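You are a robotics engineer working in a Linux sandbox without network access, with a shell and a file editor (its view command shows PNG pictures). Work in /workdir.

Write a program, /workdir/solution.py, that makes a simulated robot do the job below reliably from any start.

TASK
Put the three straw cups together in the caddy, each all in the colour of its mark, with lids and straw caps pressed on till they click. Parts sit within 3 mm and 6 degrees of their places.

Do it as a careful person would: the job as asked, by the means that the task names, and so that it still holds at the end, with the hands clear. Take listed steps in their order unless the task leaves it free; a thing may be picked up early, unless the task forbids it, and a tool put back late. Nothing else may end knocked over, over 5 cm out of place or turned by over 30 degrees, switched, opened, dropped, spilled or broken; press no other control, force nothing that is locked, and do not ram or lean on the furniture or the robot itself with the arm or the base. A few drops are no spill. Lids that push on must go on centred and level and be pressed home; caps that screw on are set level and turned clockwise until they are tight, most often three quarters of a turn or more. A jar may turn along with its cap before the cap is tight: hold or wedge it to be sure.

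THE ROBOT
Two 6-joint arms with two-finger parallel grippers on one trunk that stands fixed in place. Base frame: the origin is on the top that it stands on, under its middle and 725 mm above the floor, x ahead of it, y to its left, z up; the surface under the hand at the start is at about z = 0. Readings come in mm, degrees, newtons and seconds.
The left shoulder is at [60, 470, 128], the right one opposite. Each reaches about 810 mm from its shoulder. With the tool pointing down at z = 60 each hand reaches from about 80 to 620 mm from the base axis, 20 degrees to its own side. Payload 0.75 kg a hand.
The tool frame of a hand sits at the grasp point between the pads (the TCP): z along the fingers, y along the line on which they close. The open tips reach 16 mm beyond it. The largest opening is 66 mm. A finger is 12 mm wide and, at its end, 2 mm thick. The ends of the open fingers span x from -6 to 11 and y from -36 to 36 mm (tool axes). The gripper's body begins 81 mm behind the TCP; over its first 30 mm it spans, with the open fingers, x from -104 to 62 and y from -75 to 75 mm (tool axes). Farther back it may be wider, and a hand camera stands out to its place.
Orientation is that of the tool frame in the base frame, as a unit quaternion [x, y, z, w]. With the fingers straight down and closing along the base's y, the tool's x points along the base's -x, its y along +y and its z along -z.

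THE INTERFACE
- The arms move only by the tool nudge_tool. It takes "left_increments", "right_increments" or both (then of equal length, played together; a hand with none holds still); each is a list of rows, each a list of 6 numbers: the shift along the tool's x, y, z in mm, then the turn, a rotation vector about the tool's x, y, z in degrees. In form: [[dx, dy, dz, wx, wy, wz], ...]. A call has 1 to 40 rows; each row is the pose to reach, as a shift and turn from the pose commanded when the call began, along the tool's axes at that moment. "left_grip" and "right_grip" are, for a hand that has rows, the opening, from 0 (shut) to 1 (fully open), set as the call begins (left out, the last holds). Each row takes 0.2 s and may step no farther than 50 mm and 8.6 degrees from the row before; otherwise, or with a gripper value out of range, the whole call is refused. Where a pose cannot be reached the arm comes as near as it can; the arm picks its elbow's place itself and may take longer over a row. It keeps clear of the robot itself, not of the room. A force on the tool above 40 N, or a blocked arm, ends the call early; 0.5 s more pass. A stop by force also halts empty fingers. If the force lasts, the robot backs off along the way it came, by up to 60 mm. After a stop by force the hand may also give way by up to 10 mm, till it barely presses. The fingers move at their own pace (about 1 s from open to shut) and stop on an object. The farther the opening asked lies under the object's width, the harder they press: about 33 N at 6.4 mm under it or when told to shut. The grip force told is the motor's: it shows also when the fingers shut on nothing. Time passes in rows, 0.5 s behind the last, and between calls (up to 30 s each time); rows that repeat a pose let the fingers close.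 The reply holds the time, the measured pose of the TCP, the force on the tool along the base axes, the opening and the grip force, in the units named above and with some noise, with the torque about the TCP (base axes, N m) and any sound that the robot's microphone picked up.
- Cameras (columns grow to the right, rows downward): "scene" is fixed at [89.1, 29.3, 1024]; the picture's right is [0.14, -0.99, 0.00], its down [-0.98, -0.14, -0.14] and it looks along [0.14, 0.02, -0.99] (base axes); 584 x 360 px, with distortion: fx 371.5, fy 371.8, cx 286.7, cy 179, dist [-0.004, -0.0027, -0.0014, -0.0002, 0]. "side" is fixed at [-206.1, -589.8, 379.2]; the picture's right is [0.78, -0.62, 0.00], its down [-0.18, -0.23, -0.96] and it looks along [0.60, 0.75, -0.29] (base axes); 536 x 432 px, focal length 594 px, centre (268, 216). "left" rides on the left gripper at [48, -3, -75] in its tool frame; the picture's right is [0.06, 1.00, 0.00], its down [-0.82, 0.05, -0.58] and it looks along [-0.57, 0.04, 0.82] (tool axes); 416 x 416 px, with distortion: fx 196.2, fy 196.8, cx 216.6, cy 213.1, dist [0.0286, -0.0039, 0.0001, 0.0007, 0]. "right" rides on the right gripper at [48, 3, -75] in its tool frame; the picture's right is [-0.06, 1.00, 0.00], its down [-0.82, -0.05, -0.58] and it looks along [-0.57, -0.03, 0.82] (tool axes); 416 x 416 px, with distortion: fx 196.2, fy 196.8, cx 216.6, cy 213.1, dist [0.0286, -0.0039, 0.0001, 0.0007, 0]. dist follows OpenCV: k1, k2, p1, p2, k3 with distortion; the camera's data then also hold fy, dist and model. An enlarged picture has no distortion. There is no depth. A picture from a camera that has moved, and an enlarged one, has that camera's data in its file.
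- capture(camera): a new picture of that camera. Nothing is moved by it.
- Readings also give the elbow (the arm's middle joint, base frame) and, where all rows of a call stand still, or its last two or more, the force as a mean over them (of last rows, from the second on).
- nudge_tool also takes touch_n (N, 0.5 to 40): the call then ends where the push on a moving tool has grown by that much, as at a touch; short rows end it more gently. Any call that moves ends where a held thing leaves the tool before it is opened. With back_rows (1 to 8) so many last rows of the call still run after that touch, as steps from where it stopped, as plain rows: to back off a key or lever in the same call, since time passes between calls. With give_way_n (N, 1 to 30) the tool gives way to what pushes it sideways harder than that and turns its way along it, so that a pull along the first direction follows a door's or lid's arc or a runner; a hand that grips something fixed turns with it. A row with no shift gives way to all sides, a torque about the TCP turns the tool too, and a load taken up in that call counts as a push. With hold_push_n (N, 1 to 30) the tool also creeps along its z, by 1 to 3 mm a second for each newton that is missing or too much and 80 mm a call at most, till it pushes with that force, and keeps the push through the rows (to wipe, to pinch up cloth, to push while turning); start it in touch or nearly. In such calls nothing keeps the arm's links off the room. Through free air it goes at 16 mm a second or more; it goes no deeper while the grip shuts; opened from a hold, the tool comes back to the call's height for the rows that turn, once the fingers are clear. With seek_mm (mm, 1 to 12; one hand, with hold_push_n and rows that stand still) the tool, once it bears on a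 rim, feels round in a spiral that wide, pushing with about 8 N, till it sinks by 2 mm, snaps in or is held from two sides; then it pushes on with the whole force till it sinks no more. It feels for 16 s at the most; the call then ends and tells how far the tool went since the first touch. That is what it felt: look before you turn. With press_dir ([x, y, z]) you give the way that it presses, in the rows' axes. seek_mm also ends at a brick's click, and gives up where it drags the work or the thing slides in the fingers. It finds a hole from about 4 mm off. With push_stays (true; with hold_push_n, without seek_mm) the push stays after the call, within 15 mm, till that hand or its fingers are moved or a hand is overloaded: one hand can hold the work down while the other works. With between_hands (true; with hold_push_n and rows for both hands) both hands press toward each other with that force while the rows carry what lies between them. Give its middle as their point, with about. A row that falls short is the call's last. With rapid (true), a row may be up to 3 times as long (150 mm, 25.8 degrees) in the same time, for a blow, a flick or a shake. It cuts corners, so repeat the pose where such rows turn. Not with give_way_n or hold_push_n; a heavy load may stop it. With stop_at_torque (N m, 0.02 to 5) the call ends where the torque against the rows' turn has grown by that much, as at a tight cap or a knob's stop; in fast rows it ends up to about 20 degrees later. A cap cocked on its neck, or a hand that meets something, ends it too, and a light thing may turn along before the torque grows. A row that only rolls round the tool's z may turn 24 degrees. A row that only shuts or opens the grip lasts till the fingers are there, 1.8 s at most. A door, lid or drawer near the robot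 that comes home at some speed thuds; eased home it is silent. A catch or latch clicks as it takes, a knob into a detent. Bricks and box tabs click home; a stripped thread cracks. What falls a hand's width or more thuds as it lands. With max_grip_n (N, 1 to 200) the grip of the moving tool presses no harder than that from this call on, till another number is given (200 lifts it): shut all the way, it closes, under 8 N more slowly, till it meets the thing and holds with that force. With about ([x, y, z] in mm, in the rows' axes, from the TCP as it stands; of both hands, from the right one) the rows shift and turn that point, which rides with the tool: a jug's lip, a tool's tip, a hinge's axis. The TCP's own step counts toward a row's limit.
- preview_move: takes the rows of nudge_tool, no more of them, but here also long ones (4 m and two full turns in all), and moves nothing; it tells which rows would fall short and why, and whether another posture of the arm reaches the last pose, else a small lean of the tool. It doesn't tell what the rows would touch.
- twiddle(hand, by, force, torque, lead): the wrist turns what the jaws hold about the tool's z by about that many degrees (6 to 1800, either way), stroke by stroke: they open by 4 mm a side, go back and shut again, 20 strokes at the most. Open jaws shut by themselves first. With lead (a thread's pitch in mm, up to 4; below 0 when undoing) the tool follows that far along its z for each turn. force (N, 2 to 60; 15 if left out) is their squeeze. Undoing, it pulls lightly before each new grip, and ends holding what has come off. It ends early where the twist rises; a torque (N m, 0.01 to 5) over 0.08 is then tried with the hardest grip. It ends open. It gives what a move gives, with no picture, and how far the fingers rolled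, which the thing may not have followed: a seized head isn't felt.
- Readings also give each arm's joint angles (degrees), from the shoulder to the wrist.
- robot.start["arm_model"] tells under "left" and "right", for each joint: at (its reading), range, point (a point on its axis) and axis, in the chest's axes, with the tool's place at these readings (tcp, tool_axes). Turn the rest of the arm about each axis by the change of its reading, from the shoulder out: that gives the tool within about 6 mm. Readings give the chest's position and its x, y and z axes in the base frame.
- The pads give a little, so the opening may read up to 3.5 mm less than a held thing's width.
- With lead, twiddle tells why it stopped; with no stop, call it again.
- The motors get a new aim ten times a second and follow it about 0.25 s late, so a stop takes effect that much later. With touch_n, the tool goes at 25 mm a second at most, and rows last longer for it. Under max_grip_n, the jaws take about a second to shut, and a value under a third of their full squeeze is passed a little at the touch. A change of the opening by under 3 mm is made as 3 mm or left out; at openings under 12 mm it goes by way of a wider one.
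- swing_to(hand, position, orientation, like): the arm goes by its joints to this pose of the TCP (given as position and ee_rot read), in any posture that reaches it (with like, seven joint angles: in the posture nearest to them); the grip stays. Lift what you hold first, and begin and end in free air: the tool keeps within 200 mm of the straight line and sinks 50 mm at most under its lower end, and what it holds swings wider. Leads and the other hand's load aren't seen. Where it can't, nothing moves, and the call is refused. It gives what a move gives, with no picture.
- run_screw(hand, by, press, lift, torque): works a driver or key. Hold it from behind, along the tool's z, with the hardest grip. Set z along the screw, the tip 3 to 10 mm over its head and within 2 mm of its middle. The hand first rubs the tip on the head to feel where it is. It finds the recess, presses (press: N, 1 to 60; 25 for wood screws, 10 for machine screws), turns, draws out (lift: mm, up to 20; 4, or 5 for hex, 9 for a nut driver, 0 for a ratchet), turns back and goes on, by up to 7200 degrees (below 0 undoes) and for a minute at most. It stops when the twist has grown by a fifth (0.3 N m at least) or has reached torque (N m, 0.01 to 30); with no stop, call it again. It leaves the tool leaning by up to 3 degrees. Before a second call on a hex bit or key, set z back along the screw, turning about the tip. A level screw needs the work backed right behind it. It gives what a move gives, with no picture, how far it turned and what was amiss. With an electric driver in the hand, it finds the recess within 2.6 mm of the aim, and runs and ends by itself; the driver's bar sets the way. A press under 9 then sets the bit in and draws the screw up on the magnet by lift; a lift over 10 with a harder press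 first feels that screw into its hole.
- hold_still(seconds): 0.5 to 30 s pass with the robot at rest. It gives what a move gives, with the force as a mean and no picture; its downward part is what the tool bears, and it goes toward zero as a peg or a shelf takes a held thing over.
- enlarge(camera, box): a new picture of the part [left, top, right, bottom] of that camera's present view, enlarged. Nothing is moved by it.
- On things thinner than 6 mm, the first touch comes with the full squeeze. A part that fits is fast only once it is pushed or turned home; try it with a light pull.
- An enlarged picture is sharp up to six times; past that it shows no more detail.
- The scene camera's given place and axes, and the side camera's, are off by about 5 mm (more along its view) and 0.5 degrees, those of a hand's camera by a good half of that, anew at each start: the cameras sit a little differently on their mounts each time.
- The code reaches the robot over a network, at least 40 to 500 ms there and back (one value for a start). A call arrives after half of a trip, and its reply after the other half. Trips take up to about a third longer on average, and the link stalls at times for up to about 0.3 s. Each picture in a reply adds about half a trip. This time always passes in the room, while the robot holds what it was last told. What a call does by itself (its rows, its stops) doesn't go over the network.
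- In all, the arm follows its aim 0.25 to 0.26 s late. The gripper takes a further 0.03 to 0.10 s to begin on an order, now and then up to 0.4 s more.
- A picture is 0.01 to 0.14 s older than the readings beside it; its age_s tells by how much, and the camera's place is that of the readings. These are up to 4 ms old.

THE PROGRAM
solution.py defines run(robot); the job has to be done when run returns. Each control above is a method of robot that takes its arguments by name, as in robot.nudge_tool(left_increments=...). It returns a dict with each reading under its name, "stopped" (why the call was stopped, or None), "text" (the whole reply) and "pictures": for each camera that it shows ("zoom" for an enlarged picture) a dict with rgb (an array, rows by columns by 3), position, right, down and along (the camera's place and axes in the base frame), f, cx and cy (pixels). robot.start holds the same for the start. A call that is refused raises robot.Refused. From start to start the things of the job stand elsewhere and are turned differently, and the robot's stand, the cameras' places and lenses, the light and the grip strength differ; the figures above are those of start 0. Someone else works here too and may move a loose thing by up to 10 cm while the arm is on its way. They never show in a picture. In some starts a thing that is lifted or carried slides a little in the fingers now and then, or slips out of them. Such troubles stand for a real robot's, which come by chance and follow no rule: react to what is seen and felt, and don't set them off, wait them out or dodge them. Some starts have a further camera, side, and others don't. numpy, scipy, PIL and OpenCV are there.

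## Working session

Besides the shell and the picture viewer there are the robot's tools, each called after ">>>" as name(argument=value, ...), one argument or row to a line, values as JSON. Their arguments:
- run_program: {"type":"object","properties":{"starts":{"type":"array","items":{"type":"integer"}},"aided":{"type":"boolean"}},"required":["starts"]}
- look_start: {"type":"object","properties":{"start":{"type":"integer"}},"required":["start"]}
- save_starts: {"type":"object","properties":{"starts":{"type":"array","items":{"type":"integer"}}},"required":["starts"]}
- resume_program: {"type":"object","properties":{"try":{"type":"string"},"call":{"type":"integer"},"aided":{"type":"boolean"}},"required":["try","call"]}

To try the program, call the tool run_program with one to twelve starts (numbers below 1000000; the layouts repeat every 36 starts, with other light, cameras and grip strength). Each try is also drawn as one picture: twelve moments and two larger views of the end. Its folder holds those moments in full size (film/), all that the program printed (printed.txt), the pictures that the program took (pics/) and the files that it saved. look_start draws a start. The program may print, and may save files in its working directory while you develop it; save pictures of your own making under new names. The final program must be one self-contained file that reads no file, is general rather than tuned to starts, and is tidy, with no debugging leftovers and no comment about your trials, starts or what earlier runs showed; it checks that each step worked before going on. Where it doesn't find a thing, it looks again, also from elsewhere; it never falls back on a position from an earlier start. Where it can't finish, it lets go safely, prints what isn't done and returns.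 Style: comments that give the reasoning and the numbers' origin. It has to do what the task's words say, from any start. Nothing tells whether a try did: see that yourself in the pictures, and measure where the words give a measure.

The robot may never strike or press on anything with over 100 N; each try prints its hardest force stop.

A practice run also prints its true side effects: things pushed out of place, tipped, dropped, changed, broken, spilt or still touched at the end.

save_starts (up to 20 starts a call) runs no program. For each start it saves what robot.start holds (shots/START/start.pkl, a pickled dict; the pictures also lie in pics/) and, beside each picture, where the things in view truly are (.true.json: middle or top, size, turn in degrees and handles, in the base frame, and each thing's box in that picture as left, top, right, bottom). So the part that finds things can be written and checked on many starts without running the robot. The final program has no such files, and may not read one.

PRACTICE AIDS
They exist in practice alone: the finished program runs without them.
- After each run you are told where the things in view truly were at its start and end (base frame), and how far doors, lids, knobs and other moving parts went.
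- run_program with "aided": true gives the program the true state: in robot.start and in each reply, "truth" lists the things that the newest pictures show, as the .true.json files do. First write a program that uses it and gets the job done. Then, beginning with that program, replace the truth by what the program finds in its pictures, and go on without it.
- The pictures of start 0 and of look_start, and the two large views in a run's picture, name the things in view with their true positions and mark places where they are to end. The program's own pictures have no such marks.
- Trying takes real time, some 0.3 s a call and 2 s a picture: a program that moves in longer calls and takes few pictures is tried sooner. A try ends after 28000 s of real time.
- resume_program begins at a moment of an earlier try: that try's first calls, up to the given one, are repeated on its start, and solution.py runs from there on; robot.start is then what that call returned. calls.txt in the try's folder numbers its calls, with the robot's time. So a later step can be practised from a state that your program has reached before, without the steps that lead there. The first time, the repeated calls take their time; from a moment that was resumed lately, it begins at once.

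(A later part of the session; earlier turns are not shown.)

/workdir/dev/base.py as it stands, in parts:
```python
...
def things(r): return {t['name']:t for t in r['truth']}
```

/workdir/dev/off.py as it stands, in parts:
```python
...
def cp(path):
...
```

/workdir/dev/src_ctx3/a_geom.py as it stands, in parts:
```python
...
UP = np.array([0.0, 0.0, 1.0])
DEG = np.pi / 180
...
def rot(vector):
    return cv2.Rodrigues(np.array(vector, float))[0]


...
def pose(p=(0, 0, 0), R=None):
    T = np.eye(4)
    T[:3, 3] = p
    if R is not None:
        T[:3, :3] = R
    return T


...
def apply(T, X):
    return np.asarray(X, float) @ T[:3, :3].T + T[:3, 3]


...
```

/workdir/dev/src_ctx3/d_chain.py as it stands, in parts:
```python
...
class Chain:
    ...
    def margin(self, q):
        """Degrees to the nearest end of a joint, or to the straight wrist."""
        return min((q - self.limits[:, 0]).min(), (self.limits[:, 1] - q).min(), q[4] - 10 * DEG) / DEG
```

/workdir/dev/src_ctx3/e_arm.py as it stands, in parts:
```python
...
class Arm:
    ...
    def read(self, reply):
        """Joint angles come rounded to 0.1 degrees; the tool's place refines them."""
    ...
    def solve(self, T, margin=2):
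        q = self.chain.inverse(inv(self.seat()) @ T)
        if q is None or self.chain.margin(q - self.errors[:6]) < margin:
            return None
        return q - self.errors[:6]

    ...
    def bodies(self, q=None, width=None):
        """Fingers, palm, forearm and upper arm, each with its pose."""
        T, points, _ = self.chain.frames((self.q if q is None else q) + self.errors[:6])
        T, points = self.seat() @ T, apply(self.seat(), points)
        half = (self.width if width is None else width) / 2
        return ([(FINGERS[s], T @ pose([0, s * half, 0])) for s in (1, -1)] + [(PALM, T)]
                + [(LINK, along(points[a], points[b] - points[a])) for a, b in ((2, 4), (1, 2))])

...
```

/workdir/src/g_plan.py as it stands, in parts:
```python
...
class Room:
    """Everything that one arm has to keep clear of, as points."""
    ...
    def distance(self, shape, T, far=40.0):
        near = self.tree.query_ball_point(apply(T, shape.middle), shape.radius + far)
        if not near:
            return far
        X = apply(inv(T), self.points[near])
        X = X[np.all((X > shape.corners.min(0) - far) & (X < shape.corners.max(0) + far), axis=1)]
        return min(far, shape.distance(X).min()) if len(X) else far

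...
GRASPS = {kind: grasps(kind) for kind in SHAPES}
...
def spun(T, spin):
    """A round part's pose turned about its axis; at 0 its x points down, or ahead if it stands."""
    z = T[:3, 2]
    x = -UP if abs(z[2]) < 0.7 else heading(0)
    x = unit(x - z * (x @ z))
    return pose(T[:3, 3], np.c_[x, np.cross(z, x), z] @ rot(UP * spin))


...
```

View /workdir/dev/m.png

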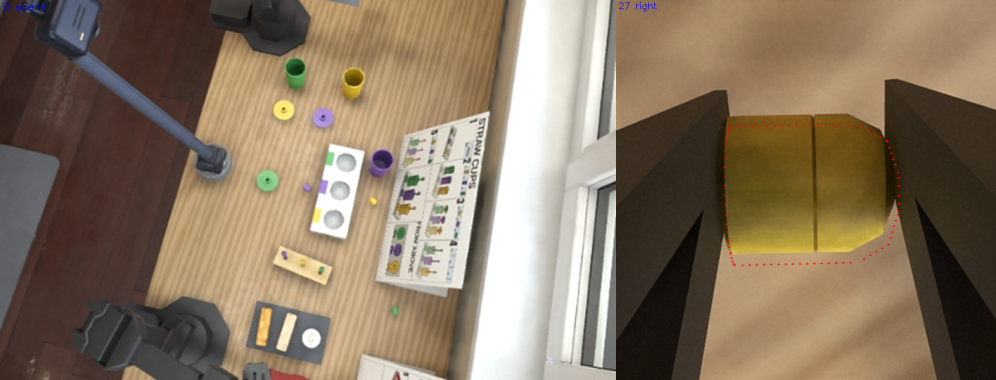

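```bash
cd /workdir && cat > dev/t28.py <<'EOF'
exec(open('/workdir/dev/off.py').read())
st=cp('/workdir/runs/014_start7/cp_640.pkl')
cap=st.things['green cap']
arm=st.arms['right']; room=Room(st,arm,[cap],False)
print(arm.chain.limits/DEG)
for k,(c,g) in enumerate(GRASPS['cap']):
  if k in (8,9):
   for skew in (0,12,-12,24,-24):
    for spin in np.arange(0,360,6)*DEG:
        tool=spun(cap.T,spin)@g
        tool=pose(cap.middle,rot(UP*skew*DEG))@pose(-cap.middle)@tool
        if tool[2,2]>-0.3 or tool[0,2]<0.3: continue
        q=arm.solve(tool,-50)
        if q is None: continue
        b=arm.bodies(q,32)[:4]
        if arm.chain.margin(q)>0: print(k,skew,round(spin/DEG),tool[:3,2],tool[:3,0],(q/DEG).round(),[round(room.distance(s,T)) for s,T in b],[round(apply(T,s.corners)[:,2].min(),1) for s,T in b[:3]])
EOF
python3 dev/t28.py
```

```text
[[-175.  175.]
 [-104.   70.]
 [   2.  178.]
 [-175.  175.]
 [-105.  126.]
 [-175.  175.]]
8 0 54 [ 0.56  0.18 -0.81] [-0.76 -0.27 -0.59] [ 21.  27. 103.  -7.  15.   9.] [19, -4, 0, 40] [np.float64(1.9), np.float64(2.2), np.float64(33.5)]
8 0 60 [ 0.48  0.15 -0.87] [-0.82 -0.29 -0.5 ] [21. 28. 97. -4. 25.  7.] [19, -4, -4, 40] [np.float64(2.3), np.float64(2.6), np.float64(43.4)]
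8 0 66 [ 0.39  0.12 -0.91] [-0.86 -0.3  -0.41] [21. 30. 91. -3. 35.  6.] [19, -4, -7, 40] [np.float64(2.8), np.float64(3.1), np.float64(52.9)]
8 12 18 [ 0.82  0.49 -0.31] [-0.26 -0.17 -0.95] [  14.   34.  120.  157.   48. -168.] [33, -12, -7, 14] [np.float64(-8.1), np.float64(-7.5), np.float64(-27.9)]
8 12 24 [ 0.79  0.47 -0.41] [-0.34 -0.22 -0.91] [  15.   31.  119.  154.   38. -164.] [33, -11, -4, 27] [np.float64(-1.6), np.float64(-1.0), np.float64(-18.0)]
8 12 30 [ 0.74  0.44 -0.5 ] [-0.42 -0.27 -0.87] [  15.   29.  117.  149.   28. -158.] [33, -13, 1, 40] [np.float64(1.0), np.float64(1.4), np.float64(-7.8)]
8 12 36 [ 0.7   0.41 -0.59] [-0.5  -0.31 -0.81] [  16.   27.  114.  138.   19. -147.] [33, -14, -1, 40] [np.float64(1.2), np.float64(1.5), np.float64(2.6)]
8 12 42 [ 0.64  0.38 -0.67] [-0.57 -0.35 -0.74] [  16.   27.  111.  110.   12. -119.] [33, -14, -5, 40] [np.float64(1.5), np.float64(1.8), np.float64(13.0)]
8 12 48 [ 0.58  0.34 -0.74] [-0.63 -0.39 -0.67] [ 17.  27. 107.  57.  11. -65.] [29, -14, -7, 40] [np.float64(1.7), np.float64(2.0), np.float64(23.3)]
8 12 54 [ 0.51  0.3  -0.81] [-0.69 -0.42 -0.59] [ 18.  27. 102.  25.  18. -34.] [23, -14, -9, 40] [np.float64(1.9), np.float64(2.3), np.float64(33.5)]
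8 12 60 [ 0.43  0.25 -0.87] [-0.74 -0.45 -0.5 ] [ 18.  29.  97.  13.  27. -21.] [22, -12, -10, 40] [np.float64(2.3), np.float64(2.7), np.float64(43.4)]
8 12 66 [ 0.35  0.2  -0.91] [-0.78 -0.47 -0.41] [ 19.  31.  91.   7.  36. -15.] [20, -8, -12, 40] [np.float64(2.8), np.float64(3.1), np.float64(52.9)]
8 -12 18 [ 0.94  0.11 -0.31] [-0.31 -0.05 -0.95] [  28.   34.  119. -154.   48.  170.] [25, 0, 3, 14] [np.float64(-8.1), np.float64(-7.5), np.float64(-27.9)]
8 -12 24 [ 0.91  0.11 -0.41] [-0.4  -0.06 -0.91] [  28.   32.  118. -150.   39.  166.] [23, 0, 8, 28] [np.float64(-1.6), np.float64(-1.0), np.float64(-18.0)]
8 -12 30 [ 0.86  0.1  -0.5 ] [-0.5  -0.07 -0.87] [  27.   29.  116. -143.   29.  159.] [22, 2, 25, 40] [np.float64(1.0), np.float64(1.4), np.float64(-7.8)]
8 -12 36 [ 0.8   0.09 -0.59] [-0.58 -0.08 -0.81] [  27.   28.  114. -130.   21.  145.] [21, 3, 23, 40] [np.float64(1.2), np.float64(1.5), np.float64(2.5)]
8 -12 42 [ 0.74  0.08 -0.67] [-0.66 -0.09 -0.74] [  26.   27.  110. -104.   15.  118.] [19, 4, 18, 40] [np.float64(1.4), np.float64(1.7), np.float64(12.9)]
8 -12 48 [ 0.67  0.07 -0.74] [-0.74 -0.1  -0.67] [ 25.  27. 106. -62.  14.  77.] [19, 5, 14, 40] [np.float64(1.6), np.float64(2.0), np.float64(23.3)]
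8 -12 54 [ 0.58  0.06 -0.81] [-0.8  -0.1  -0.59] [ 25.  28. 101. -34.  20.  48.] [19, 5, 10, 40] [np.float64(1.9), np.float64(2.3), np.float64(33.5)]
8 -12 60 [ 0.5   0.05 -0.87] [-0.86 -0.11 -0.5 ] [ 24.  29.  96. -20.  28.  34.] [18, 5, 3, 40] [np.float64(2.3), np.float64(2.7), np.float64(43.4)]
8 -12 66 [ 0.4   0.04 -0.91] [-0.91 -0.12 -0.41] [ 23.  31.  90. -12.  37.  27.] [17, 5, 1, 40] [np.float64(2.8), np.float64(3.1), np.float64(52.9)]
8 -12 72 [ 0.31  0.03 -0.95] [-0.94 -0.12 -0.31] [23. 34. 84. -8. 46. 22.] [17, 5, -5, 40] [np.float64(3.3), np.float64(3.6), np.float64(62.0)]
8 24 18 [ 0.7   0.65 -0.31] [-0.22 -0.22 -0.95] [   8.   36.  116.  134.   50. -156.] [17, -11, -13, 13] [np.float64(-8.1), np.float64(-7.4), np.float64(-27.9)]
8 24 24 [ 0.67  0.62 -0.41] [-0.29 -0.28 -0.91] [   9.   33.  115.  128.   42. -151.] [17, -10, -13, 24] [np.float64(-1.6), np.float64(-0.9), np.float64(-18.0)]
8 24 30 [ 0.64  0.59 -0.5 ] [-0.36 -0.35 -0.87] [  10.   31.  113.  120.   34. -142.] [17, -10, -13, 40] [np.float64(1.1), np.float64(1.5), np.float64(-7.8)]
8 24 36 [ 0.6   0.55 -0.59] [-0.42 -0.41 -0.81] [  11.   29.  111.  107.   27. -128.] [19, -11, -12, 40] [np.float64(1.3), np.float64(1.6), np.float64(2.6)]
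8 24 42 [ 0.55  0.5  -0.67] [-0.48 -0.46 -0.74] [  12.   28.  108.   87.   23. -107.] [23, -10, -13, 40] [np.float64(1.5), np.float64(1.8), np.float64(13.0)]
8 24 48 [ 0.49  0.45 -0.74] [-0.54 -0.51 -0.67] [ 13.  28. 104.  62.  22. -82.] [23, -11, -16, 40] [np.float64(1.7), np.float64(2.1), np.float64(23.4)]
8 24 54 [ 0.44  0.4  -0.81] [-0.59 -0.56 -0.59] [ 14.  29.  99.  40.  26. -60.] [23, -11, -16, 40] [np.float64(2.0), np.float64(2.3), np.float64(33.5)]
8 24 60 [ 0.37  0.33 -0.87] [-0.63 -0.59 -0.5 ] [ 16.  30.  95.  25.  32. -44.] [28, -11, -15, 40] [np.float64(2.4), np.float64(2.7), np.float64(43.4)]
8 24 66 [ 0.3   0.27 -0.91] [-0.67 -0.63 -0.41] [ 17.  32.  89.  15.  39. -35.] [25, -11, -15, 40] [np.float64(2.8), np.float64(3.1), np.float64(53.0)]
8 -24 18 [ 0.95 -0.09 -0.31] [-0.31  0.02 -0.95] [  34.   36.  115. -131.   51.  159.] [13, 14, 8, 22] [np.float64(-8.1), np.float64(-7.5), np.float64(-27.9)]
8 -24 24 [ 0.91 -0.08 -0.41] [-0.41  0.03 -0.91] [  33.   34.  114. -125.   43.  153.] [13, 15, 24, 40] [np.float64(-1.6), np.float64(-1.0), np.float64(-18.0)]
8 -24 30 [ 0.86 -0.08 -0.5 ] [-0.5   0.03 -0.87] [  32.   31.  112. -116.   36.  143.] [13, 14, 24, 40] [np.float64(1.1), np.float64(1.4), np.float64(-7.8)]
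8 -24 36 [ 0.81 -0.08 -0.59] [-0.59  0.04 -0.81] [  31.   30.  110. -104.   30.  130.] [13, 13, 22, 40] [np.float64(1.2), np.float64(1.5), np.float64(2.5)]
8 -24 42 [ 0.74 -0.07 -0.67] [-0.67  0.05 -0.74] [ 30.  29. 106. -85.  26. 111.] [13, 12, 15, 40] [np.float64(1.4), np.float64(1.7), np.float64(12.9)]
8 -24 48 [ 0.67 -0.07 -0.74] [-0.74  0.06 -0.67] [ 29.  29. 103. -63.  25.  89.] [14, 11, 11, 40] [np.float64(1.6), np.float64(2.0), np.float64(23.3)]
8 -24 54 [ 0.58 -0.06 -0.81] [-0.81  0.06 -0.59] [ 28.  29.  98. -44.  28.  69.] [14, 10, 7, 40] [np.float64(1.9), np.float64(2.3), np.float64(33.5)]
8 -24 60 [ 0.5  -0.05 -0.87] [-0.86  0.07 -0.5 ] [ 27.  30.  94. -29.  34.  55.] [15, 10, 1, 40] [np.float64(2.3), np.float64(2.7), np.float64(43.4)]
8 -24 66 [ 0.4  -0.04 -0.91] [-0.91  0.08 -0.41] [ 25.  32.  88. -20.  41.  45.] [15, 10, -4, 40] [np.float64(2.8), np.float64(3.1), np.float64(52.9)]
8 -24 72 [ 0.31 -0.04 -0.95] [-0.95  0.08 -0.31] [ 24.  34.  82. -13.  49.  38.] [15, 10, -8, 40] [np.float64(3.3), np.float64(3.7), np.float64(62.0)]
9 0 216 [ 0.77  0.26 -0.59] [0.55 0.2  0.81] [  21.   27.  115. -174.   16.   -3.] [-8, 25, -21, 40] [np.float64(1.4), np.float64(1.0), np.float64(-19.3)]
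9 0 234 [ 0.56  0.18 -0.81] [0.76 0.27 0.59] [  21.   27.  103.   -7.   15. -171.] [-4, 19, 0, 40] [np.float64(2.2), np.float64(1.8), np.float64(30.2)]
9 0 240 [ 0.48  0.15 -0.87] [0.82 0.29 0.5 ] [  21.   28.   97.   -4.   25. -173.] [-4, 18, -4, 40] [np.float64(2.6), np.float64(2.2), np.float64(46.5)]
9 0 246 [ 0.39  0.12 -0.91] [0.86 0.3  0.41] [  21.   30.   91.   -3.   35. -174.] [-2, 17, -7, 40] [np.float64(3.1), np.float64(2.7), np.float64(62.4)]
9 12 198 [ 0.82  0.49 -0.31] [0.26 0.17 0.95] [ 14.  34. 120. 157.  48.  12.] [-12, 34, -7, 14] [np.float64(1.0), np.float64(0.4), np.float64(-66.3)]
9 12 204 [ 0.79  0.47 -0.41] [0.34 0.22 0.91] [ 15.  31. 119. 154.  38.  16.] [-13, 34, -7, 27] [np.float64(1.2), np.float64(0.9), np.float64(-51.2)]
9 12 210 [ 0.74  0.44 -0.5 ] [0.42 0.27 0.87] [ 15.  29. 117. 149.  28.  22.] [-14, 34, -13, 40] [np.float64(1.3), np.float64(0.9), np.float64(-35.5)]
9 12 216 [ 0.7   0.41 -0.59] [0.5  0.31 0.81] [ 16.  27. 114. 138.  19.  33.] [-14, 33, -12, 40] [np.float64(1.4), np.float64(1.1), np.float64(-19.3)]
9 12 222 [ 0.64  0.38 -0.67] [0.57 0.35 0.74] [ 16.  27. 111. 110.  12.  61.] [-14, 27, -12, 40] [np.float64(1.7), np.float64(1.4), np.float64(-2.9)]
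9 12 228 [ 0.58  0.34 -0.74] [0.63 0.39 0.67] [ 17.  27. 107.  57.  11. 115.] [-14, 25, -7, 40] [np.float64(1.9), np.float64(1.6), np.float64(13.7)]
9 12 234 [ 0.51  0.3  -0.81] [0.69 0.42 0.59] [ 18.  27. 102.  25.  18. 146.] [-12, 22, -9, 40] [np.float64(2.2), np.float64(1.9), np.float64(30.2)]
9 12 240 [ 0.43  0.25 -0.87] [0.74 0.45 0.5 ] [ 18.  29.  97.  13.  27. 159.] [-8, 17, -10, 40] [np.float64(2.6), np.float64(2.3), np.float64(46.5)]
9 12 246 [ 0.35  0.2  -0.91] [0.78 0.47 0.41] [ 19.  31.  91.   7.  36. 165.] [-8, 17, -12, 40] [np.float64(3.1), np.float64(2.7), np.float64(62.4)]
9 -12 198 [ 0.94  0.11 -0.31] [0.31 0.05 0.95] [  28.   34.  119. -154.   48.  -10.] [2, 25, 3, 14] [np.float64(1.0), np.float64(0.4), np.float64(-66.3)]
9 -12 204 [ 0.91  0.11 -0.41] [0.4  0.06 0.91] [  28.   32.  118. -150.   39.  -14.] [2, 22, 8, 28] [np.float64(1.2), np.float64(0.8), np.float64(-51.2)]
9 -12 210 [ 0.86  0.1  -0.5 ] [0.5  0.07 0.87] [  27.   29.  116. -143.   29.  -21.] [2, 21, 9, 40] [np.float64(1.2), np.float64(0.9), np.float64(-35.5)]
9 -12 216 [ 0.8   0.09 -0.59] [0.58 0.08 0.81] [  27.   28.  114. -130.   21.  -35.] [3, 21, 8, 40] [np.float64(1.4), np.float64(1.1), np.float64(-19.4)]
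9 -12 222 [ 0.74  0.08 -0.67] [0.66 0.09 0.74] [  26.   27.  110. -104.   15.  -62.] [4, 19, 8, 40] [np.float64(1.6), np.float64(1.3), np.float64(-2.9)]
9 -12 228 [ 0.67  0.07 -0.74] [0.74 0.1  0.67] [  25.   27.  106.  -62.   14. -103.] [5, 19, 10, 40] [np.float64(1.9), np.float64(1.5), np.float64(13.6)]
9 -12 234 [ 0.58  0.06 -0.81] [0.8  0.1  0.59] [  25.   28.  101.  -34.   20. -132.] [5, 18, 10, 40] [np.float64(2.2), np.float64(1.8), np.float64(30.2)]
9 -12 240 [ 0.5   0.05 -0.87] [0.86 0.11 0.5 ] [  24.   29.   96.  -20.   28. -146.] [5, 17, 3, 40] [np.float64(2.6), np.float64(2.2), np.float64(46.5)]
9 -12 246 [ 0.4   0.04 -0.91] [0.91 0.12 0.41] [  23.   31.   90.  -12.   37. -153.] [5, 17, 1, 40] [np.float64(3.1), np.float64(2.7), np.float64(62.3)]
9 -12 252 [ 0.31  0.03 -0.95] [0.94 0.12 0.31] [  23.   34.   84.   -8.   46. -158.] [5, 17, -5, 40] [np.float64(3.6), np.float64(3.3), np.float64(77.6)]
9 24 198 [ 0.7   0.65 -0.31] [0.22 0.22 0.95] [  8.  36. 116. 134.  50.  24.] [-11, 17, -13, 13] [np.float64(1.1), np.float64(0.5), np.float64(-66.2)]
9 24 204 [ 0.67  0.62 -0.41] [0.29 0.28 0.91] [  9.  33. 115. 128.  42.  29.] [-10, 17, -13, 24] [np.float64(1.3), np.float64(0.9), np.float64(-51.2)]
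9 24 210 [ 0.64  0.59 -0.5 ] [0.36 0.35 0.87] [ 10.  31. 113. 120.  34.  38.] [-10, 22, -13, 40] [np.float64(1.3), np.float64(1.0), np.float64(-35.5)]
9 24 216 [ 0.6   0.55 -0.59] [0.42 0.41 0.81] [ 11.  29. 111. 107.  27.  52.] [-9, 23, -12, 40] [np.float64(1.5), np.float64(1.2), np.float64(-19.3)]
9 24 222 [ 0.55  0.5  -0.67] [0.48 0.46 0.74] [ 12.  28. 108.  87.  23.  73.] [-9, 23, -13, 40] [np.float64(1.7), np.float64(1.4), np.float64(-2.9)]
9 24 228 [ 0.49  0.45 -0.74] [0.54 0.51 0.67] [ 13.  28. 104.  62.  22.  98.] [-11, 25, -16, 40] [np.float64(2.0), np.float64(1.6), np.float64(13.7)]
9 24 234 [ 0.44  0.4  -0.81] [0.59 0.56 0.59] [ 14.  29.  99.  40.  26. 120.] [-11, 28, -16, 40] [np.float64(2.2), np.float64(1.9), np.float64(30.2)]
9 24 240 [ 0.37  0.33 -0.87] [0.63 0.59 0.5 ] [ 16.  30.  95.  25.  32. 136.] [-11, 22, -15, 40] [np.float64(2.6), np.float64(2.3), np.float64(46.5)]
9 24 246 [ 0.3   0.27 -0.91] [0.67 0.63 0.41] [ 17.  32.  89.  15.  39. 145.] [-8, 18, -15, 40] [np.float64(3.1), np.float64(2.8), np.float64(62.4)]
9 -24 198 [ 0.95 -0.09 -0.31] [ 0.31 -0.02  0.95] [  34.   36.  115. -131.   51.  -21.] [14, 13, 8, 22] [np.float64(1.1), np.float64(0.4), np.float64(-66.3)]
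9 -24 204 [ 0.91 -0.08 -0.41] [ 0.41 -0.03  0.91] [  33.   34.  114. -125.   43.  -27.] [15, 13, 12, 40] [np.float64(1.2), np.float64(0.9), np.float64(-51.2)]
9 -24 210 [ 0.86 -0.08 -0.5 ] [ 0.5  -0.03  0.87] [  32.   31.  112. -116.   36.  -37.] [14, 13, 4, 40] [np.float64(1.3), np.float64(1.0), np.float64(-35.5)]
9 -24 216 [ 0.81 -0.08 -0.59] [ 0.59 -0.04  0.81] [  31.   30.  110. -104.   30.  -50.] [11, 13, 1, 40] [np.float64(1.4), np.float64(1.1), np.float64(-19.4)]
9 -24 222 [ 0.74 -0.07 -0.67] [ 0.67 -0.05  0.74] [ 30.  29. 106. -85.  26. -69.] [11, 13, 3, 40] [np.float64(1.6), np.float64(1.3), np.float64(-2.9)]
9 -24 228 [ 0.67 -0.07 -0.74] [ 0.74 -0.06  0.67] [ 29.  29. 103. -63.  25. -91.] [11, 14, 10, 40] [np.float64(1.9), np.float64(1.5), np.float64(13.6)]
9 -24 234 [ 0.58 -0.06 -0.81] [ 0.81 -0.06  0.59] [  28.   29.   98.  -44.   28. -111.] [11, 14, 7, 40] [np.float64(2.2), np.float64(1.9), np.float64(30.2)]
9 -24 240 [ 0.5  -0.05 -0.87] [ 0.86 -0.07  0.5 ] [  27.   30.   94.  -29.   34. -125.] [10, 15, 1, 40] [np.float64(2.6), np.float64(2.2), np.float64(46.4)]
9 -24 246 [ 0.4  -0.04 -0.91] [ 0.91 -0.08  0.41] [  25.   32.   88.  -20.   41. -135.] [9, 15, -4, 40] [np.float64(3.1), np.float64(2.7), np.float64(62.3)]
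9 -24 252 [ 0.31 -0.04 -0.95] [ 0.95 -0.08  0.31] [  24.   34.   82.  -13.   49. -142.] [9, 15, -8, 40] [np.float64(3.6), np.float64(3.3), np.float64(77.6)]
```

```bash
cd /workdir && ls src dev runs && wc -l src/*.py && cat build.sh
```

```text
dev:
005_start3_ba.pkl
005_start3_init.pkl
005_start6_ba.pkl
005_start6_init.pkl
base.py
brief.sh
cstat.py
dbg.py
e1.py
e2.py
e3.py
e4.py
e5.py
e6.py
e7.py
edgecol.pkl
lay.png
layouts.pkl
lib.py
lowm.sh
m.png
m2.png
mont.py
o1.txt
o2.txt
off.py
ov.py
ov0.png
ov1.png
ov2.png
samp.py
shapes0.py
show.py
src_ctx2
src_ctx3
t1.py
t10.py
t11.py
t12.py
t13.py
t14.py
t15.py
t16.py
t17.py
t18.py
t19.py
t2.py
t20.py
t21.py
t22.py
t23.py
t24.py
t25.py
t26.py
t27.py
t28.py
t3.py
t4.py
t5.py
t6.py
t7.py
t8.py
t9.py
truth.py

runs:
003_start6
004_start6
005_start3
005_start6
006_start0
007_start9
008_start9
009_start9
010_start9
011_start9
012_start9
013_start9
014_start1
014_start2
014_start7

src:
a_geom.py
b_shapes.py
b_things.py
c_view.py
d_chain.py
e_arm.py
f_world.py
g_plan.py
h_survey.py
i_planner.py
j_hands.py
k_job.py
    81 src/a_geom.py
    96 src/b_shapes.py
    48 src/b_things.py
   202 src/c_view.py
    68 src/d_chain.py
   213 src/e_arm.py
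   428 src/f_world.py
   169 src/g_plan.py
   186 src/h_survey.py
   126 src/i_planner.py
   362 src/j_hands.py
   231 src/k_job.py
  2210 total
#!/bin/sh
cd /workdir; cat src/*.py "$@" > solution.py; python3 -m py_compile solution.py
```

```bash
cd /workdir && cat src/a_geom.py src/b_shapes.py src/b_things.py src/c_view.py
```

```text
import collections
import contextlib
import itertools

import cv2
import numpy as np
from scipy.spatial import ConvexHull, cKDTree
from scipy.spatial.transform import Rotation

COLOURS = ("green", "purple", "yellow")
SIDES = ("left", "right")
UP = np.array([0.0, 0.0, 1.0])
DEG = np.pi / 180


# ---------------------------------------------------------------- poses
# A pose is a 4 x 4 matrix in the base frame; lengths are mm, angles radians.

def unit(v):
    v = np.asarray(v, float)
    return v / np.maximum(np.linalg.norm(v, axis=-1, keepdims=True), 1e-12)


def rot(vector):
    return cv2.Rodrigues(np.array(vector, float))[0]


def rotvec(R):
    return Rotation.from_matrix(R).as_rotvec()


def pose(p=(0, 0, 0), R=None):
    T = np.eye(4)
    T[:3, 3] = p
    if R is not None:
        T[:3, :3] = R
    return T


def inv(T):
    return pose(-T[:3, :3].T @ T[:3, 3], T[:3, :3].T)


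def apply(T, X):
    return np.asarray(X, float) @ T[:3, :3].T + T[:3, 3]


def moved(T, step):
    """T shifted by step[:3] and turned about its own origin by step[3:] (base axes)."""
    return pose(T[:3, 3] + step[:3], rot(step[3:]) @ T[:3, :3])


def shifted(T, by):
    return pose(T[:3, 3] + by, T[:3, :3])


def gap(T, goal):
    """The step that moves T to goal."""
    return np.r_[goal[:3, 3] - T[:3, 3], rotvec(goal[:3, :3] @ T[:3, :3].T)]


def turn_between(a, b):
    """The least rotation (as a vector) that lays direction a on direction b."""
    c = np.cross(a, b)
    if np.linalg.norm(c) < 1e-9 and np.dot(a, b) < 0:
        return np.pi * unit(np.cross(a, [0.36, 0.48, 0.8]))
    return unit(c) * np.arctan2(np.linalg.norm(c), np.dot(a, b))


def along(p, axis):
    """Pose of a round part at p whose own z lies along axis."""
    return pose(p, rot(turn_between(UP, unit(axis))))


def heading(angle):
    return np.array([np.cos(angle), np.sin(angle), 0.0])


def tool_axes(yaw, pitch=0.0, lean=0.0):
    """Fingers down with the camera looking toward yaw; pitch raises them that way, lean to the side."""
    return rot(UP * yaw) @ np.diag([-1.0, 1.0, -1.0]) @ rot([0, -pitch, 0]) @ rot([lean, 0, 0])


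# ---------------------------------------------------------------- shapes

class Solid:
    """A union of convex pieces, for lines of sight and clearances."""

    def __init__(self, clouds):
        self.clouds = [np.asarray(c, float) for c in clouds]
        self.planes = [np.unique(ConvexHull(c).equations.round(5), axis=0) for c in self.clouds]
        self.corners = np.vstack(self.clouds)
        self.middle = (self.corners.min(0) + self.corners.max(0)) / 2
        self.radius = np.linalg.norm(self.corners - self.middle, axis=1).max()

    def distance(self, X):
        """Distance of points from the surface, below 0 inside (a lower bound beside corners)."""
        return np.min([(X @ p[:, :3].T + p[:, 3]).max(-1) for p in self.planes], axis=0)

    def hit(self, eye, rays, margin=0.0):
        """The multiple of each ray at which it enters the shape grown by margin, or infinity."""
        first = np.full(len(rays), np.inf)
        near = np.linalg.norm(np.cross(unit(rays), self.middle - eye), axis=1) < self.radius + 2 * margin
        for p in self.planes if near.any() else ():
            slope = rays[near] @ p[:, :3].T
            t = -(p[:, :3] @ eye + p[:, 3] - margin) / np.where(np.abs(slope) < 1e-9, 1e-9, slope)
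            enter = np.where(slope <= -1e-9, t, 0).max(1)
            leave = np.where(slope > -1e-9, t, np.inf).min(1)
            first[near] = np.where(enter < leave, np.minimum(first[near], enter), first[near])
        return first


def ring(r, z, n=24, centre=(0, 0)):
    a = np.arange(n) * 2 * np.pi / n
    return np.c_[centre[0] + r * np.cos(a), centre[1] + r * np.sin(a), np.full(n, float(z))]


def box(xs, ys, zs):
    return np.array(list(itertools.product(xs, ys, zs)), float)


def line(a, b, outward, n):
    """Edge samples from a to b: points, their direction and a direction that leads outward."""
    a, b = np.array(a, float), np.array(b, float)
    X = a + (np.arange(n)[:, None] + 1.0) / (n + 1) * (b - a)
    return X, np.tile(unit(b - a), (n, 1)), np.tile(np.array(outward, float), (n, 1))


def circle(r, z, n, centre=(0, 0)):
    out = ring(1, 0, n)
    return ring(r, z, n, centre), np.cross(UP, out), out


def joined(samples):
    return tuple(np.vstack(part) for part in zip(*samples))


def rectangle(xs, ys, z, spacing):
    nx, ny = (int(abs(v[1] - v[0]) / spacing) for v in (xs, ys))
    return joined([line((xs[0], y, z), (xs[1], y, z), (0, s, 0), nx) for y, s in zip(ys, (-1, 1))]
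                  + [line((x, ys[0], z), (x, ys[1], z), (s, 0, 0), ny) for x, s in zip(xs, (-1, 1))])


class Round(Solid):
    """A turned part, from convex profiles of (radius, height); bores are (radius, height, facing)."""

    def __init__(self, profiles, bores, core):
        super().__init__([np.vstack([ring(r, z) for r, z in p]) for p in profiles])
        self.profiles, self.bores = profiles, bores
        self.core = np.vstack([ring(r, z, 6 if r else 1) for r, z in core])      # points well inside the outline
        self.length = max(z for p in profiles for _, z in p)

    def edges(self, eye, colour):
        """The outline as seen from eye (in the part's axes), and the dark mouth of a bore."""
        samples, out = [], ring(1, 0, 48)
        reach, bearing = np.hypot(eye[0], eye[1]) + 1e-9, np.arctan2(eye[1], eye[0])
        for profile in self.profiles:
            faces = [(np.tile(-UP, (48, 1)), np.full(48, eye[2] < profile[0][1]))]
            for (r0, z0), (r1, z1) in zip(profile, profile[1:]):
                slope = (r1 - r0) / (z1 - z0)
                limit = (r0 + slope * (eye[2] - z0)) / reach
                faces.append((unit(out - slope * UP), out @ eye > limit * reach))
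                if abs(limit) < 1:
                    for a in (bearing + np.arccos(limit), bearing - np.arccos(limit)):
                        h = heading(a)
                        n = int(np.clip(np.hypot(z1 - z0, r1 - r0) / self.radius * 14, 1, 26))
                        samples.append(line(h * r0 + UP * z0, h * r1 + UP * z1, h - slope * UP, n))
            faces.append((np.tile(UP, (48, 1)), np.full(48, eye[2] > profile[-1][1])))
            for (r, z), (n0, seen0), (n1, seen1) in zip(profile, faces, faces[1:]):
                keep = (seen0 != seen1) & (np.arange(48) % (1 if r > 0.25 * self.radius else 3) == 0)
                X, tangent, _ = circle(r, z, 48)
                samples.append((X[keep], tangent[keep], (n0 + n1)[keep]))
        found = [(colour, True, joined(samples))]
        for r, z, facing in self.bores:
            if facing * (eye[2] - z) > 0.9 * reach:      # else the chamfer hides it
                found.append(("dark", False, circle(r, z, 20)))
        return found


# Sizes of the parts, measured in enlarged pictures. A round part's z leads from its foot to its top.
BEAKER = Round([[(25.5, 0), (26.1, 2), (29.25, 87.8)]], [], [(20, 30), (22, 55), (24, 80)])
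LID = Round([[(23.7, 0), (25.1, 2.5), (25.1, 7)], [(29.8, 7), (29.8, 10.4), (29.2, 11)], [(9.2, 11), (9.2, 21)]],
            [], [(16, 10), (24, 10)])
STRAW = Round([[(3, 0), (4, 1), (4, 139), (3, 140)], [(4.1, 125), (7, 128), (7, 130)]], [],
              [(0, z) for z in range(8, 130, 10)])
CAP = Round([[(8.5, 0), (8.5, 15.2), (6.4, 19), (2.8, 20.2)]], [(4.3, 1.6, -1)], [(4, 8), (4, 14)])
SHAPES = {"beaker": BEAKER, "lid": LID, "straw": STRAW, "cap": CAP}
HOLDER = Solid([box((-75, 75), (-25, 25), (0, 32))])
STRAW_IN_HOLDER, HOLDER_PITCH = 5.0, 50.0       # height of a straw's foot, distance between the holes
BEAKER_FLOOR, BORE = 4.0, 15.0                  # heights of the inner floor, and of the middle of a lid's bore
WELL_PITCH, WELL_Y, WELL_FLOOR, CADDY_TOP, MARK_Y = 82.0, 6.0, 10.0, 32.0, -39.7
TOPS = {"caddy": CADDY_TOP, "holder": 32.0, "lid": 11.0}       # flat tops on which a part may land


class Caddy(Solid):
    """The white block: three wells along its x, each with a coloured mark at the -y edge."""

    def __init__(self, marks):
        super().__init__([box((-125, 125), (-49, 49), (0, CADDY_TOP))])
        self.marks = marks

    def edges(self, eye, colour):
        X, tangent, outward = rectangle((-125.2, 125.2), (-49.2, 49.2), CADDY_TOP, 6)
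        plain = (X[:, 1] > -49) | (np.abs((X[:, 0] + WELL_PITCH / 2) % WELL_PITCH - WELL_PITCH / 2) > 23)
        found = [("white", False, (X[plain], tangent[plain], outward[plain]))]
        for x, mark in zip((-WELL_PITCH, 0, WELL_PITCH), self.marks):
            X, tangent, outward = rectangle((x - 19.9, x + 19.9), (-49, -30.4), CADDY_TOP, 4)
            inner = X[:, 1] > -48
            found.append((mark, False, (X[inner], tangent[inner], outward[inner])))
            found.append(("grey", False, circle(27.3, CADDY_TOP - 2, 30, (x, WELL_Y))))
        return found


# The leaflets are A3 sheets that lean back on a prop; the origin is the middle of the front foot.
LEAFLET = Solid([np.vstack([box((0, 193), (-210, 210), (0,)), box((134,), (-210, 210), (265,))])])
CLUTTER = 38.0      # height of the food on a slate
MAST = Solid([np.vstack([ring(50, 0), ring(50, 50), ring(35, 100)]), np.vstack([ring(28, 100), ring(28, 700)])])
PLINTH = Solid([np.vstack([ring(110, 0), ring(110, 20), ring(70, 80), ring(55, 160)])])

# The hand in tool axes, from the given spans and from pictures of it. A finger's y starts at its pad.
FINGERS = {s: Solid([np.vstack([box((-6.5, 6.5), (0, 2.5 * s), (16,)), box((-25, 34), (0, 31 * s), (-40, -55)),
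                                box((-20, 20), (0, 31 * s), (-78,))])]) for s in (1, -1)}
PALM = Solid([box((-27, 27), (-76, 76), (-108, -75)), box((27, 63), (-12, 12), (-95, -64)),
              box((-32, 32), (-32, 32), (-228, -108)), box((-114, -32), (-26, 26), (-150, -97))])
LINK = Solid([np.vstack([ring(45, -20, 8), ring(45, 300, 8)])])


# ---------------------------------------------------------------- pictures

def ramp(x, zero, one):
    return np.clip((x - zero) / (one - zero), 0, 1)


class View:
    """One picture with the pose of its camera (x right, y down, z along the view)."""

    def __init__(self, picture, camera, wood=None):
        self.camera = camera
        self.rgb = picture["rgb"].astype(np.float32) / 255
        self.size = np.array(self.rgb.shape[1::-1])
        self.f = np.array([picture["f"], picture.get("fy", picture["f"])])
        # The given centre counts from the picture's edge, array indices from the first pixel's middle.
        self.centre = np.array([picture["cx"], picture["cy"]]) - 0.5
        self.dist = np.array(picture.get("dist", np.zeros(5)), float)
        u, _, vt = np.linalg.svd(np.c_[picture["right"], picture["down"], picture["along"]])
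        self.given = pose(picture["position"], u @ vt)
        self.T = self.given
        self.hsv = cv2.cvtColor(cv2.GaussianBlur(self.rgb, (0, 0), 0.8), cv2.COLOR_RGB2HSV)
        self.wood = wood or self.wood_tone()
        self.maps = {}

    def wood_tone(self):
        """Hue and saturation of the table top: they give this camera's colour cast."""
        h, s, v = self.hsv.reshape(-1, 3).T
        wood = (h > 22) & (h < 44) & (s > 0.3) & (s < 0.6) & (v > 0.35) & (v < 0.97)
        return (np.median(h[wood]), np.median(s[wood])) if wood.mean() > 0.03 else (33.0, 0.42)

    def map(self, name):
        """How much each pixel looks like the named colour, from 0 to 1."""
        if name not in self.maps:
            h, s, v = cv2.split(self.hsv)
            if name == "green":
                m = ramp(h, 62, 88) * ramp(h, 175, 155) * ramp(s, 0.08, 0.2) * ramp(s * v, 0.02, 0.06)
            elif name == "purple":
                m = ramp(h, 238, 254) * ramp(h, 360, 340) * ramp(s, 0.08, 0.2) * ramp(s * v, 0.02, 0.06)
            elif name == "yellow":
                # Against wood, yellow is greener in the light and more saturated in the shade.
                score = (h - self.wood[0]) / 12 + (s - self.wood[1]) / 0.45
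                m = (ramp(score, 0.55, 1.15) * ramp(h, 76, 66) * ramp(h, self.wood[0] - 3, self.wood[0] + 2)
                     * np.maximum(ramp(s, 0.25, 0.4), ramp(s, 0.06, 0.14) * ramp(v, 0.82, 0.92))
                     * ramp(s * v, 0.05, 0.1))
                m *= 1 - cv2.dilate(self.map("green"), np.ones((5, 5)))      # green blurred into wood is yellow
            elif name == "wood":
                m = (ramp(np.abs(h - self.wood[0]), 14, 9) * ramp(s, self.wood[1] - 0.17, self.wood[1] - 0.1)
                     * ramp(v, 0.15, 0.25))
            elif name == "white":
                m = v * (1 - s)
            elif name == "grey":
                m = 1 - v
            else:
                m = -0.5 * np.log(v + 0.04)
            self.maps[name] = m.astype(np.float32)
        return self.maps[name]

    def pixels(self, C):
        """Pixels of points given in the camera's axes."""
        xy = C[..., :2] / np.maximum(C[..., 2:], 1e-3)
        if self.dist.any():
            k1, k2, p1, p2, k3 = self.dist
            x, y = xy[..., 0], xy[..., 1]
            r2 = np.minimum(x * x + y * y, 4.0)
            xy = xy * (1 + r2 * (k1 + r2 * (k2 + r2 * k3)))[..., None] + np.stack(
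                [2 * p1 * x * y + p2 * (r2 + 2 * x * x), p1 * (r2 + 2 * y * y) + 2 * p2 * x * y], -1)
        return xy * self.f + self.centre

    def project(self, X):
        return self.pixels(apply(inv(self.T), X))

    def flat(self, uv):
        """Points at depth 1, in the camera's axes, that show at these pixels."""
        uv = np.asarray(uv, float)
        C = np.concatenate([(uv - self.centre) / self.f, np.ones(uv.shape[:-1] + (1,))], -1)
        for _ in range(5 if self.dist.any() else 0):
            C[..., :2] += (uv - self.pixels(C)) / self.f
        return C

    def rays(self, uv):
        return self.flat(uv) @ self.T[:3, :3].T

    def on_level(self, uv, z):
        rays = self.rays(uv)
        return self.T[:3, 3] + rays * ((z - self.T[2, 3]) / np.minimum(rays[..., 2:], -1e-3))

    def depth(self, X):
        return (np.asarray(X) - self.T[:3, 3]) @ self.T[:3, 2]

    def inside(self, uv, margin=0):
        return np.all((uv >= margin) & (uv <= self.size - 1 - margin), axis=-1)

    def sample(self, image, uv):
        uv = uv.astype(np.float32)
        return cv2.remap(image, uv[..., 0], uv[..., 1], cv2.INTER_LINEAR, borderMode=cv2.BORDER_REPLICATE)

    def find_edges(self, name, uv, normal, reach):
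        """Where, along each outward normal, the named colour ends: offsets in pixels and weights."""
        s = np.arange(-np.ceil(reach) - 12, np.ceil(reach) + 12.1, 0.5)
        points, at = uv[:, None] + s[None, :, None] * normal[:, None], s[24:-25] + 0.25

        def means(image, *spans):
            """Over each span of pixels before and behind every place looked at."""
            total = np.cumsum(self.sample(image, points), axis=1)
            return [(total[:, 24 + 2 * b:len(s) - 25 + 2 * b] - total[:, 24 + 2 * a:len(s) - 25 + 2 * a]) / (2 * (b - a))
                    for a, b in spans]

        deep, inner, outer = means(self.map(name), (-12, 0), (-2, 0), (0, 2))
        fall = inner - outer
        if name in COLOURS:
            # A glossy rim mirrors wood or caddy and loses its colour, but mostly keeps some contrast.
            contrast = np.linalg.norm(np.subtract(*means(self.rgb, (-2, 0), (0, 2))), axis=2)
            fall = np.maximum(fall, 0.5 * contrast / (contrast + 0.04) * ramp(contrast, 0.03, 0.07)
                              * ramp(deep - outer, 0.02, 0.2))
        best = np.argmax(fall * (1 - 0.5 * (at / (reach + 1)) ** 2), axis=1)
        rows = np.arange(len(uv))
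        strength = fall[rows, best] * (1 if name in COLOURS else 4)
        # The colour maps are not linear, so the edge is placed half way between the colours beside it.
        near = np.arange(-3, 3.1, 0.5)
        offset = at[best]
        for _ in range(2):
            rgb = self.sample(self.rgb, uv[:, None] + (offset[:, None] + near)[..., None] * normal[:, None])
            change = rgb[:, 1:3].mean(1) - rgb[:, -3:-1].mean(1)
            slope = np.maximum(np.einsum("nsc,nc->ns", rgb[:, :-1] - rgb[:, 1:], change), 0) ** 2
            offset = offset + slope @ (near[:-1] + 0.25) / (slope.sum(1) + 1e-12)
        found = uv + offset[:, None] * normal
        good = (np.abs(offset - at[best]) < 2.5) & self.inside(found, 3)
        return offset, ramp(strength, 0.15, 0.5) * good


class Edges:
    """Points of a shape, each matched with the plane through the camera on which it was seen.

    reach is how far to look, in pixels; with 0 it tells what a picture would show, without one.
    """

    def __init__(self, view, shape, T, colour, reach, blockers=()):
        self.view = view
        to_part = inv(T) @ view.T
        to_camera = inv(to_part)
        eye = to_part[:3, 3]
        kept, self.expected = [], 0
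        for name, outline, (X, tangent, outward) in shape.edges(eye, colour):
            C = apply(to_camera, X)
            uv = view.pixels(C)
            ok = (C[:, 2] > 15) & view.inside(uv, 4)
            if not ok.any():
                continue
            X, C, uv = X[ok], C[ok], uv[ok]
            t = unit(view.pixels(apply(to_camera, X + 0.05 * tangent[ok])) - uv)
            normal = np.c_[t[:, 1], -t[:, 0]]
            out = view.pixels(apply(to_camera, X + 0.05 * outward[ok])) - uv
            normal *= np.where((normal * out).sum(1) < 0, -1, 1)[:, None]
            ok = np.ones(len(X), bool)
            beside = view.flat(uv + 2 * normal) * C[:, 2:]
            if outline:
                ok &= np.isinf(shape.hit(eye, beside @ to_part[:3, :3].T))
            for other, T_other, other_colour in blockers:
                M = inv(T_other) @ view.T
                for rays in (beside, view.flat(uv - 2 * normal) * C[:, 2:]):
                    ok &= other.hit(M[:3, 3], rays @ M[:3, :3].T) > (1e9 if other_colour == name else 0.995)
            if not ok.any():
                continue
            self.expected += ok.sum()
            X, uv, normal, t = X[ok], uv[ok], normal[ok], t[ok]
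            offset, weight = view.find_edges(name, uv, normal, reach) if reach else (0 * ok[ok], 1.0 * ok[ok])
            found = uv + offset[:, None] * normal
            at = view.flat(found)
            plane = np.cross(at, view.flat(found + t))
            plane /= (plane * view.flat(found + normal)).sum(1)[:, None]     # so that it reads in pixels
            kept.append((X[weight > 0], plane[weight > 0], weight[weight > 0]))
        empty = (np.zeros((0, 3)), np.zeros((0, 3)), np.zeros(0))
        self.X, self.plane, self.weight = (np.concatenate(part) for part in zip(empty, *kept))

    def residuals(self, T_camera, T):
        """Misfits in pixels, their gradients for a shift of the points, and the points."""
        X = apply(T, self.X)
        C = apply(inv(T_camera), X)
        r = (self.plane * C).sum(1) / C[:, 2]
        return r, (self.plane - r[:, None] * UP) / C[:, 2:] @ T_camera[:3, :3].T, X

    def normal_form(self, T_camera, T, scale):
        """Information and pull for a step of the part (see moved), with outliers weighted down."""
        r, gradient, X = self.residuals(T_camera, T)
        J = np.c_[gradient, np.cross(X - T[:3, 3], gradient)]
        w = self.weight / (1 + (r / scale) ** 2) ** 2
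        # Neighbouring samples err alike: an outline counts as 25 readings of 0.5 px at most.
        w = w / max(1, len(w) / 25) / max(0.5, scale / 2) ** 2
        return J.T @ (J * w[:, None]), -J.T @ (w * r)

    def support(self, T_camera, T, tolerance):
        """How many samples lie on an edge."""
        return self.weight[np.abs(self.residuals(T_camera, T)[0]) < tolerance].sum()


def carried_to(T_from, T_to):
    """The matrix that tells a step about one origin as a step about another."""
    A = np.eye(6)
    A[:3, 3:] = np.cross(np.eye(3), T_to[:3, 3] - T_from[:3, 3]).T
    return A
```

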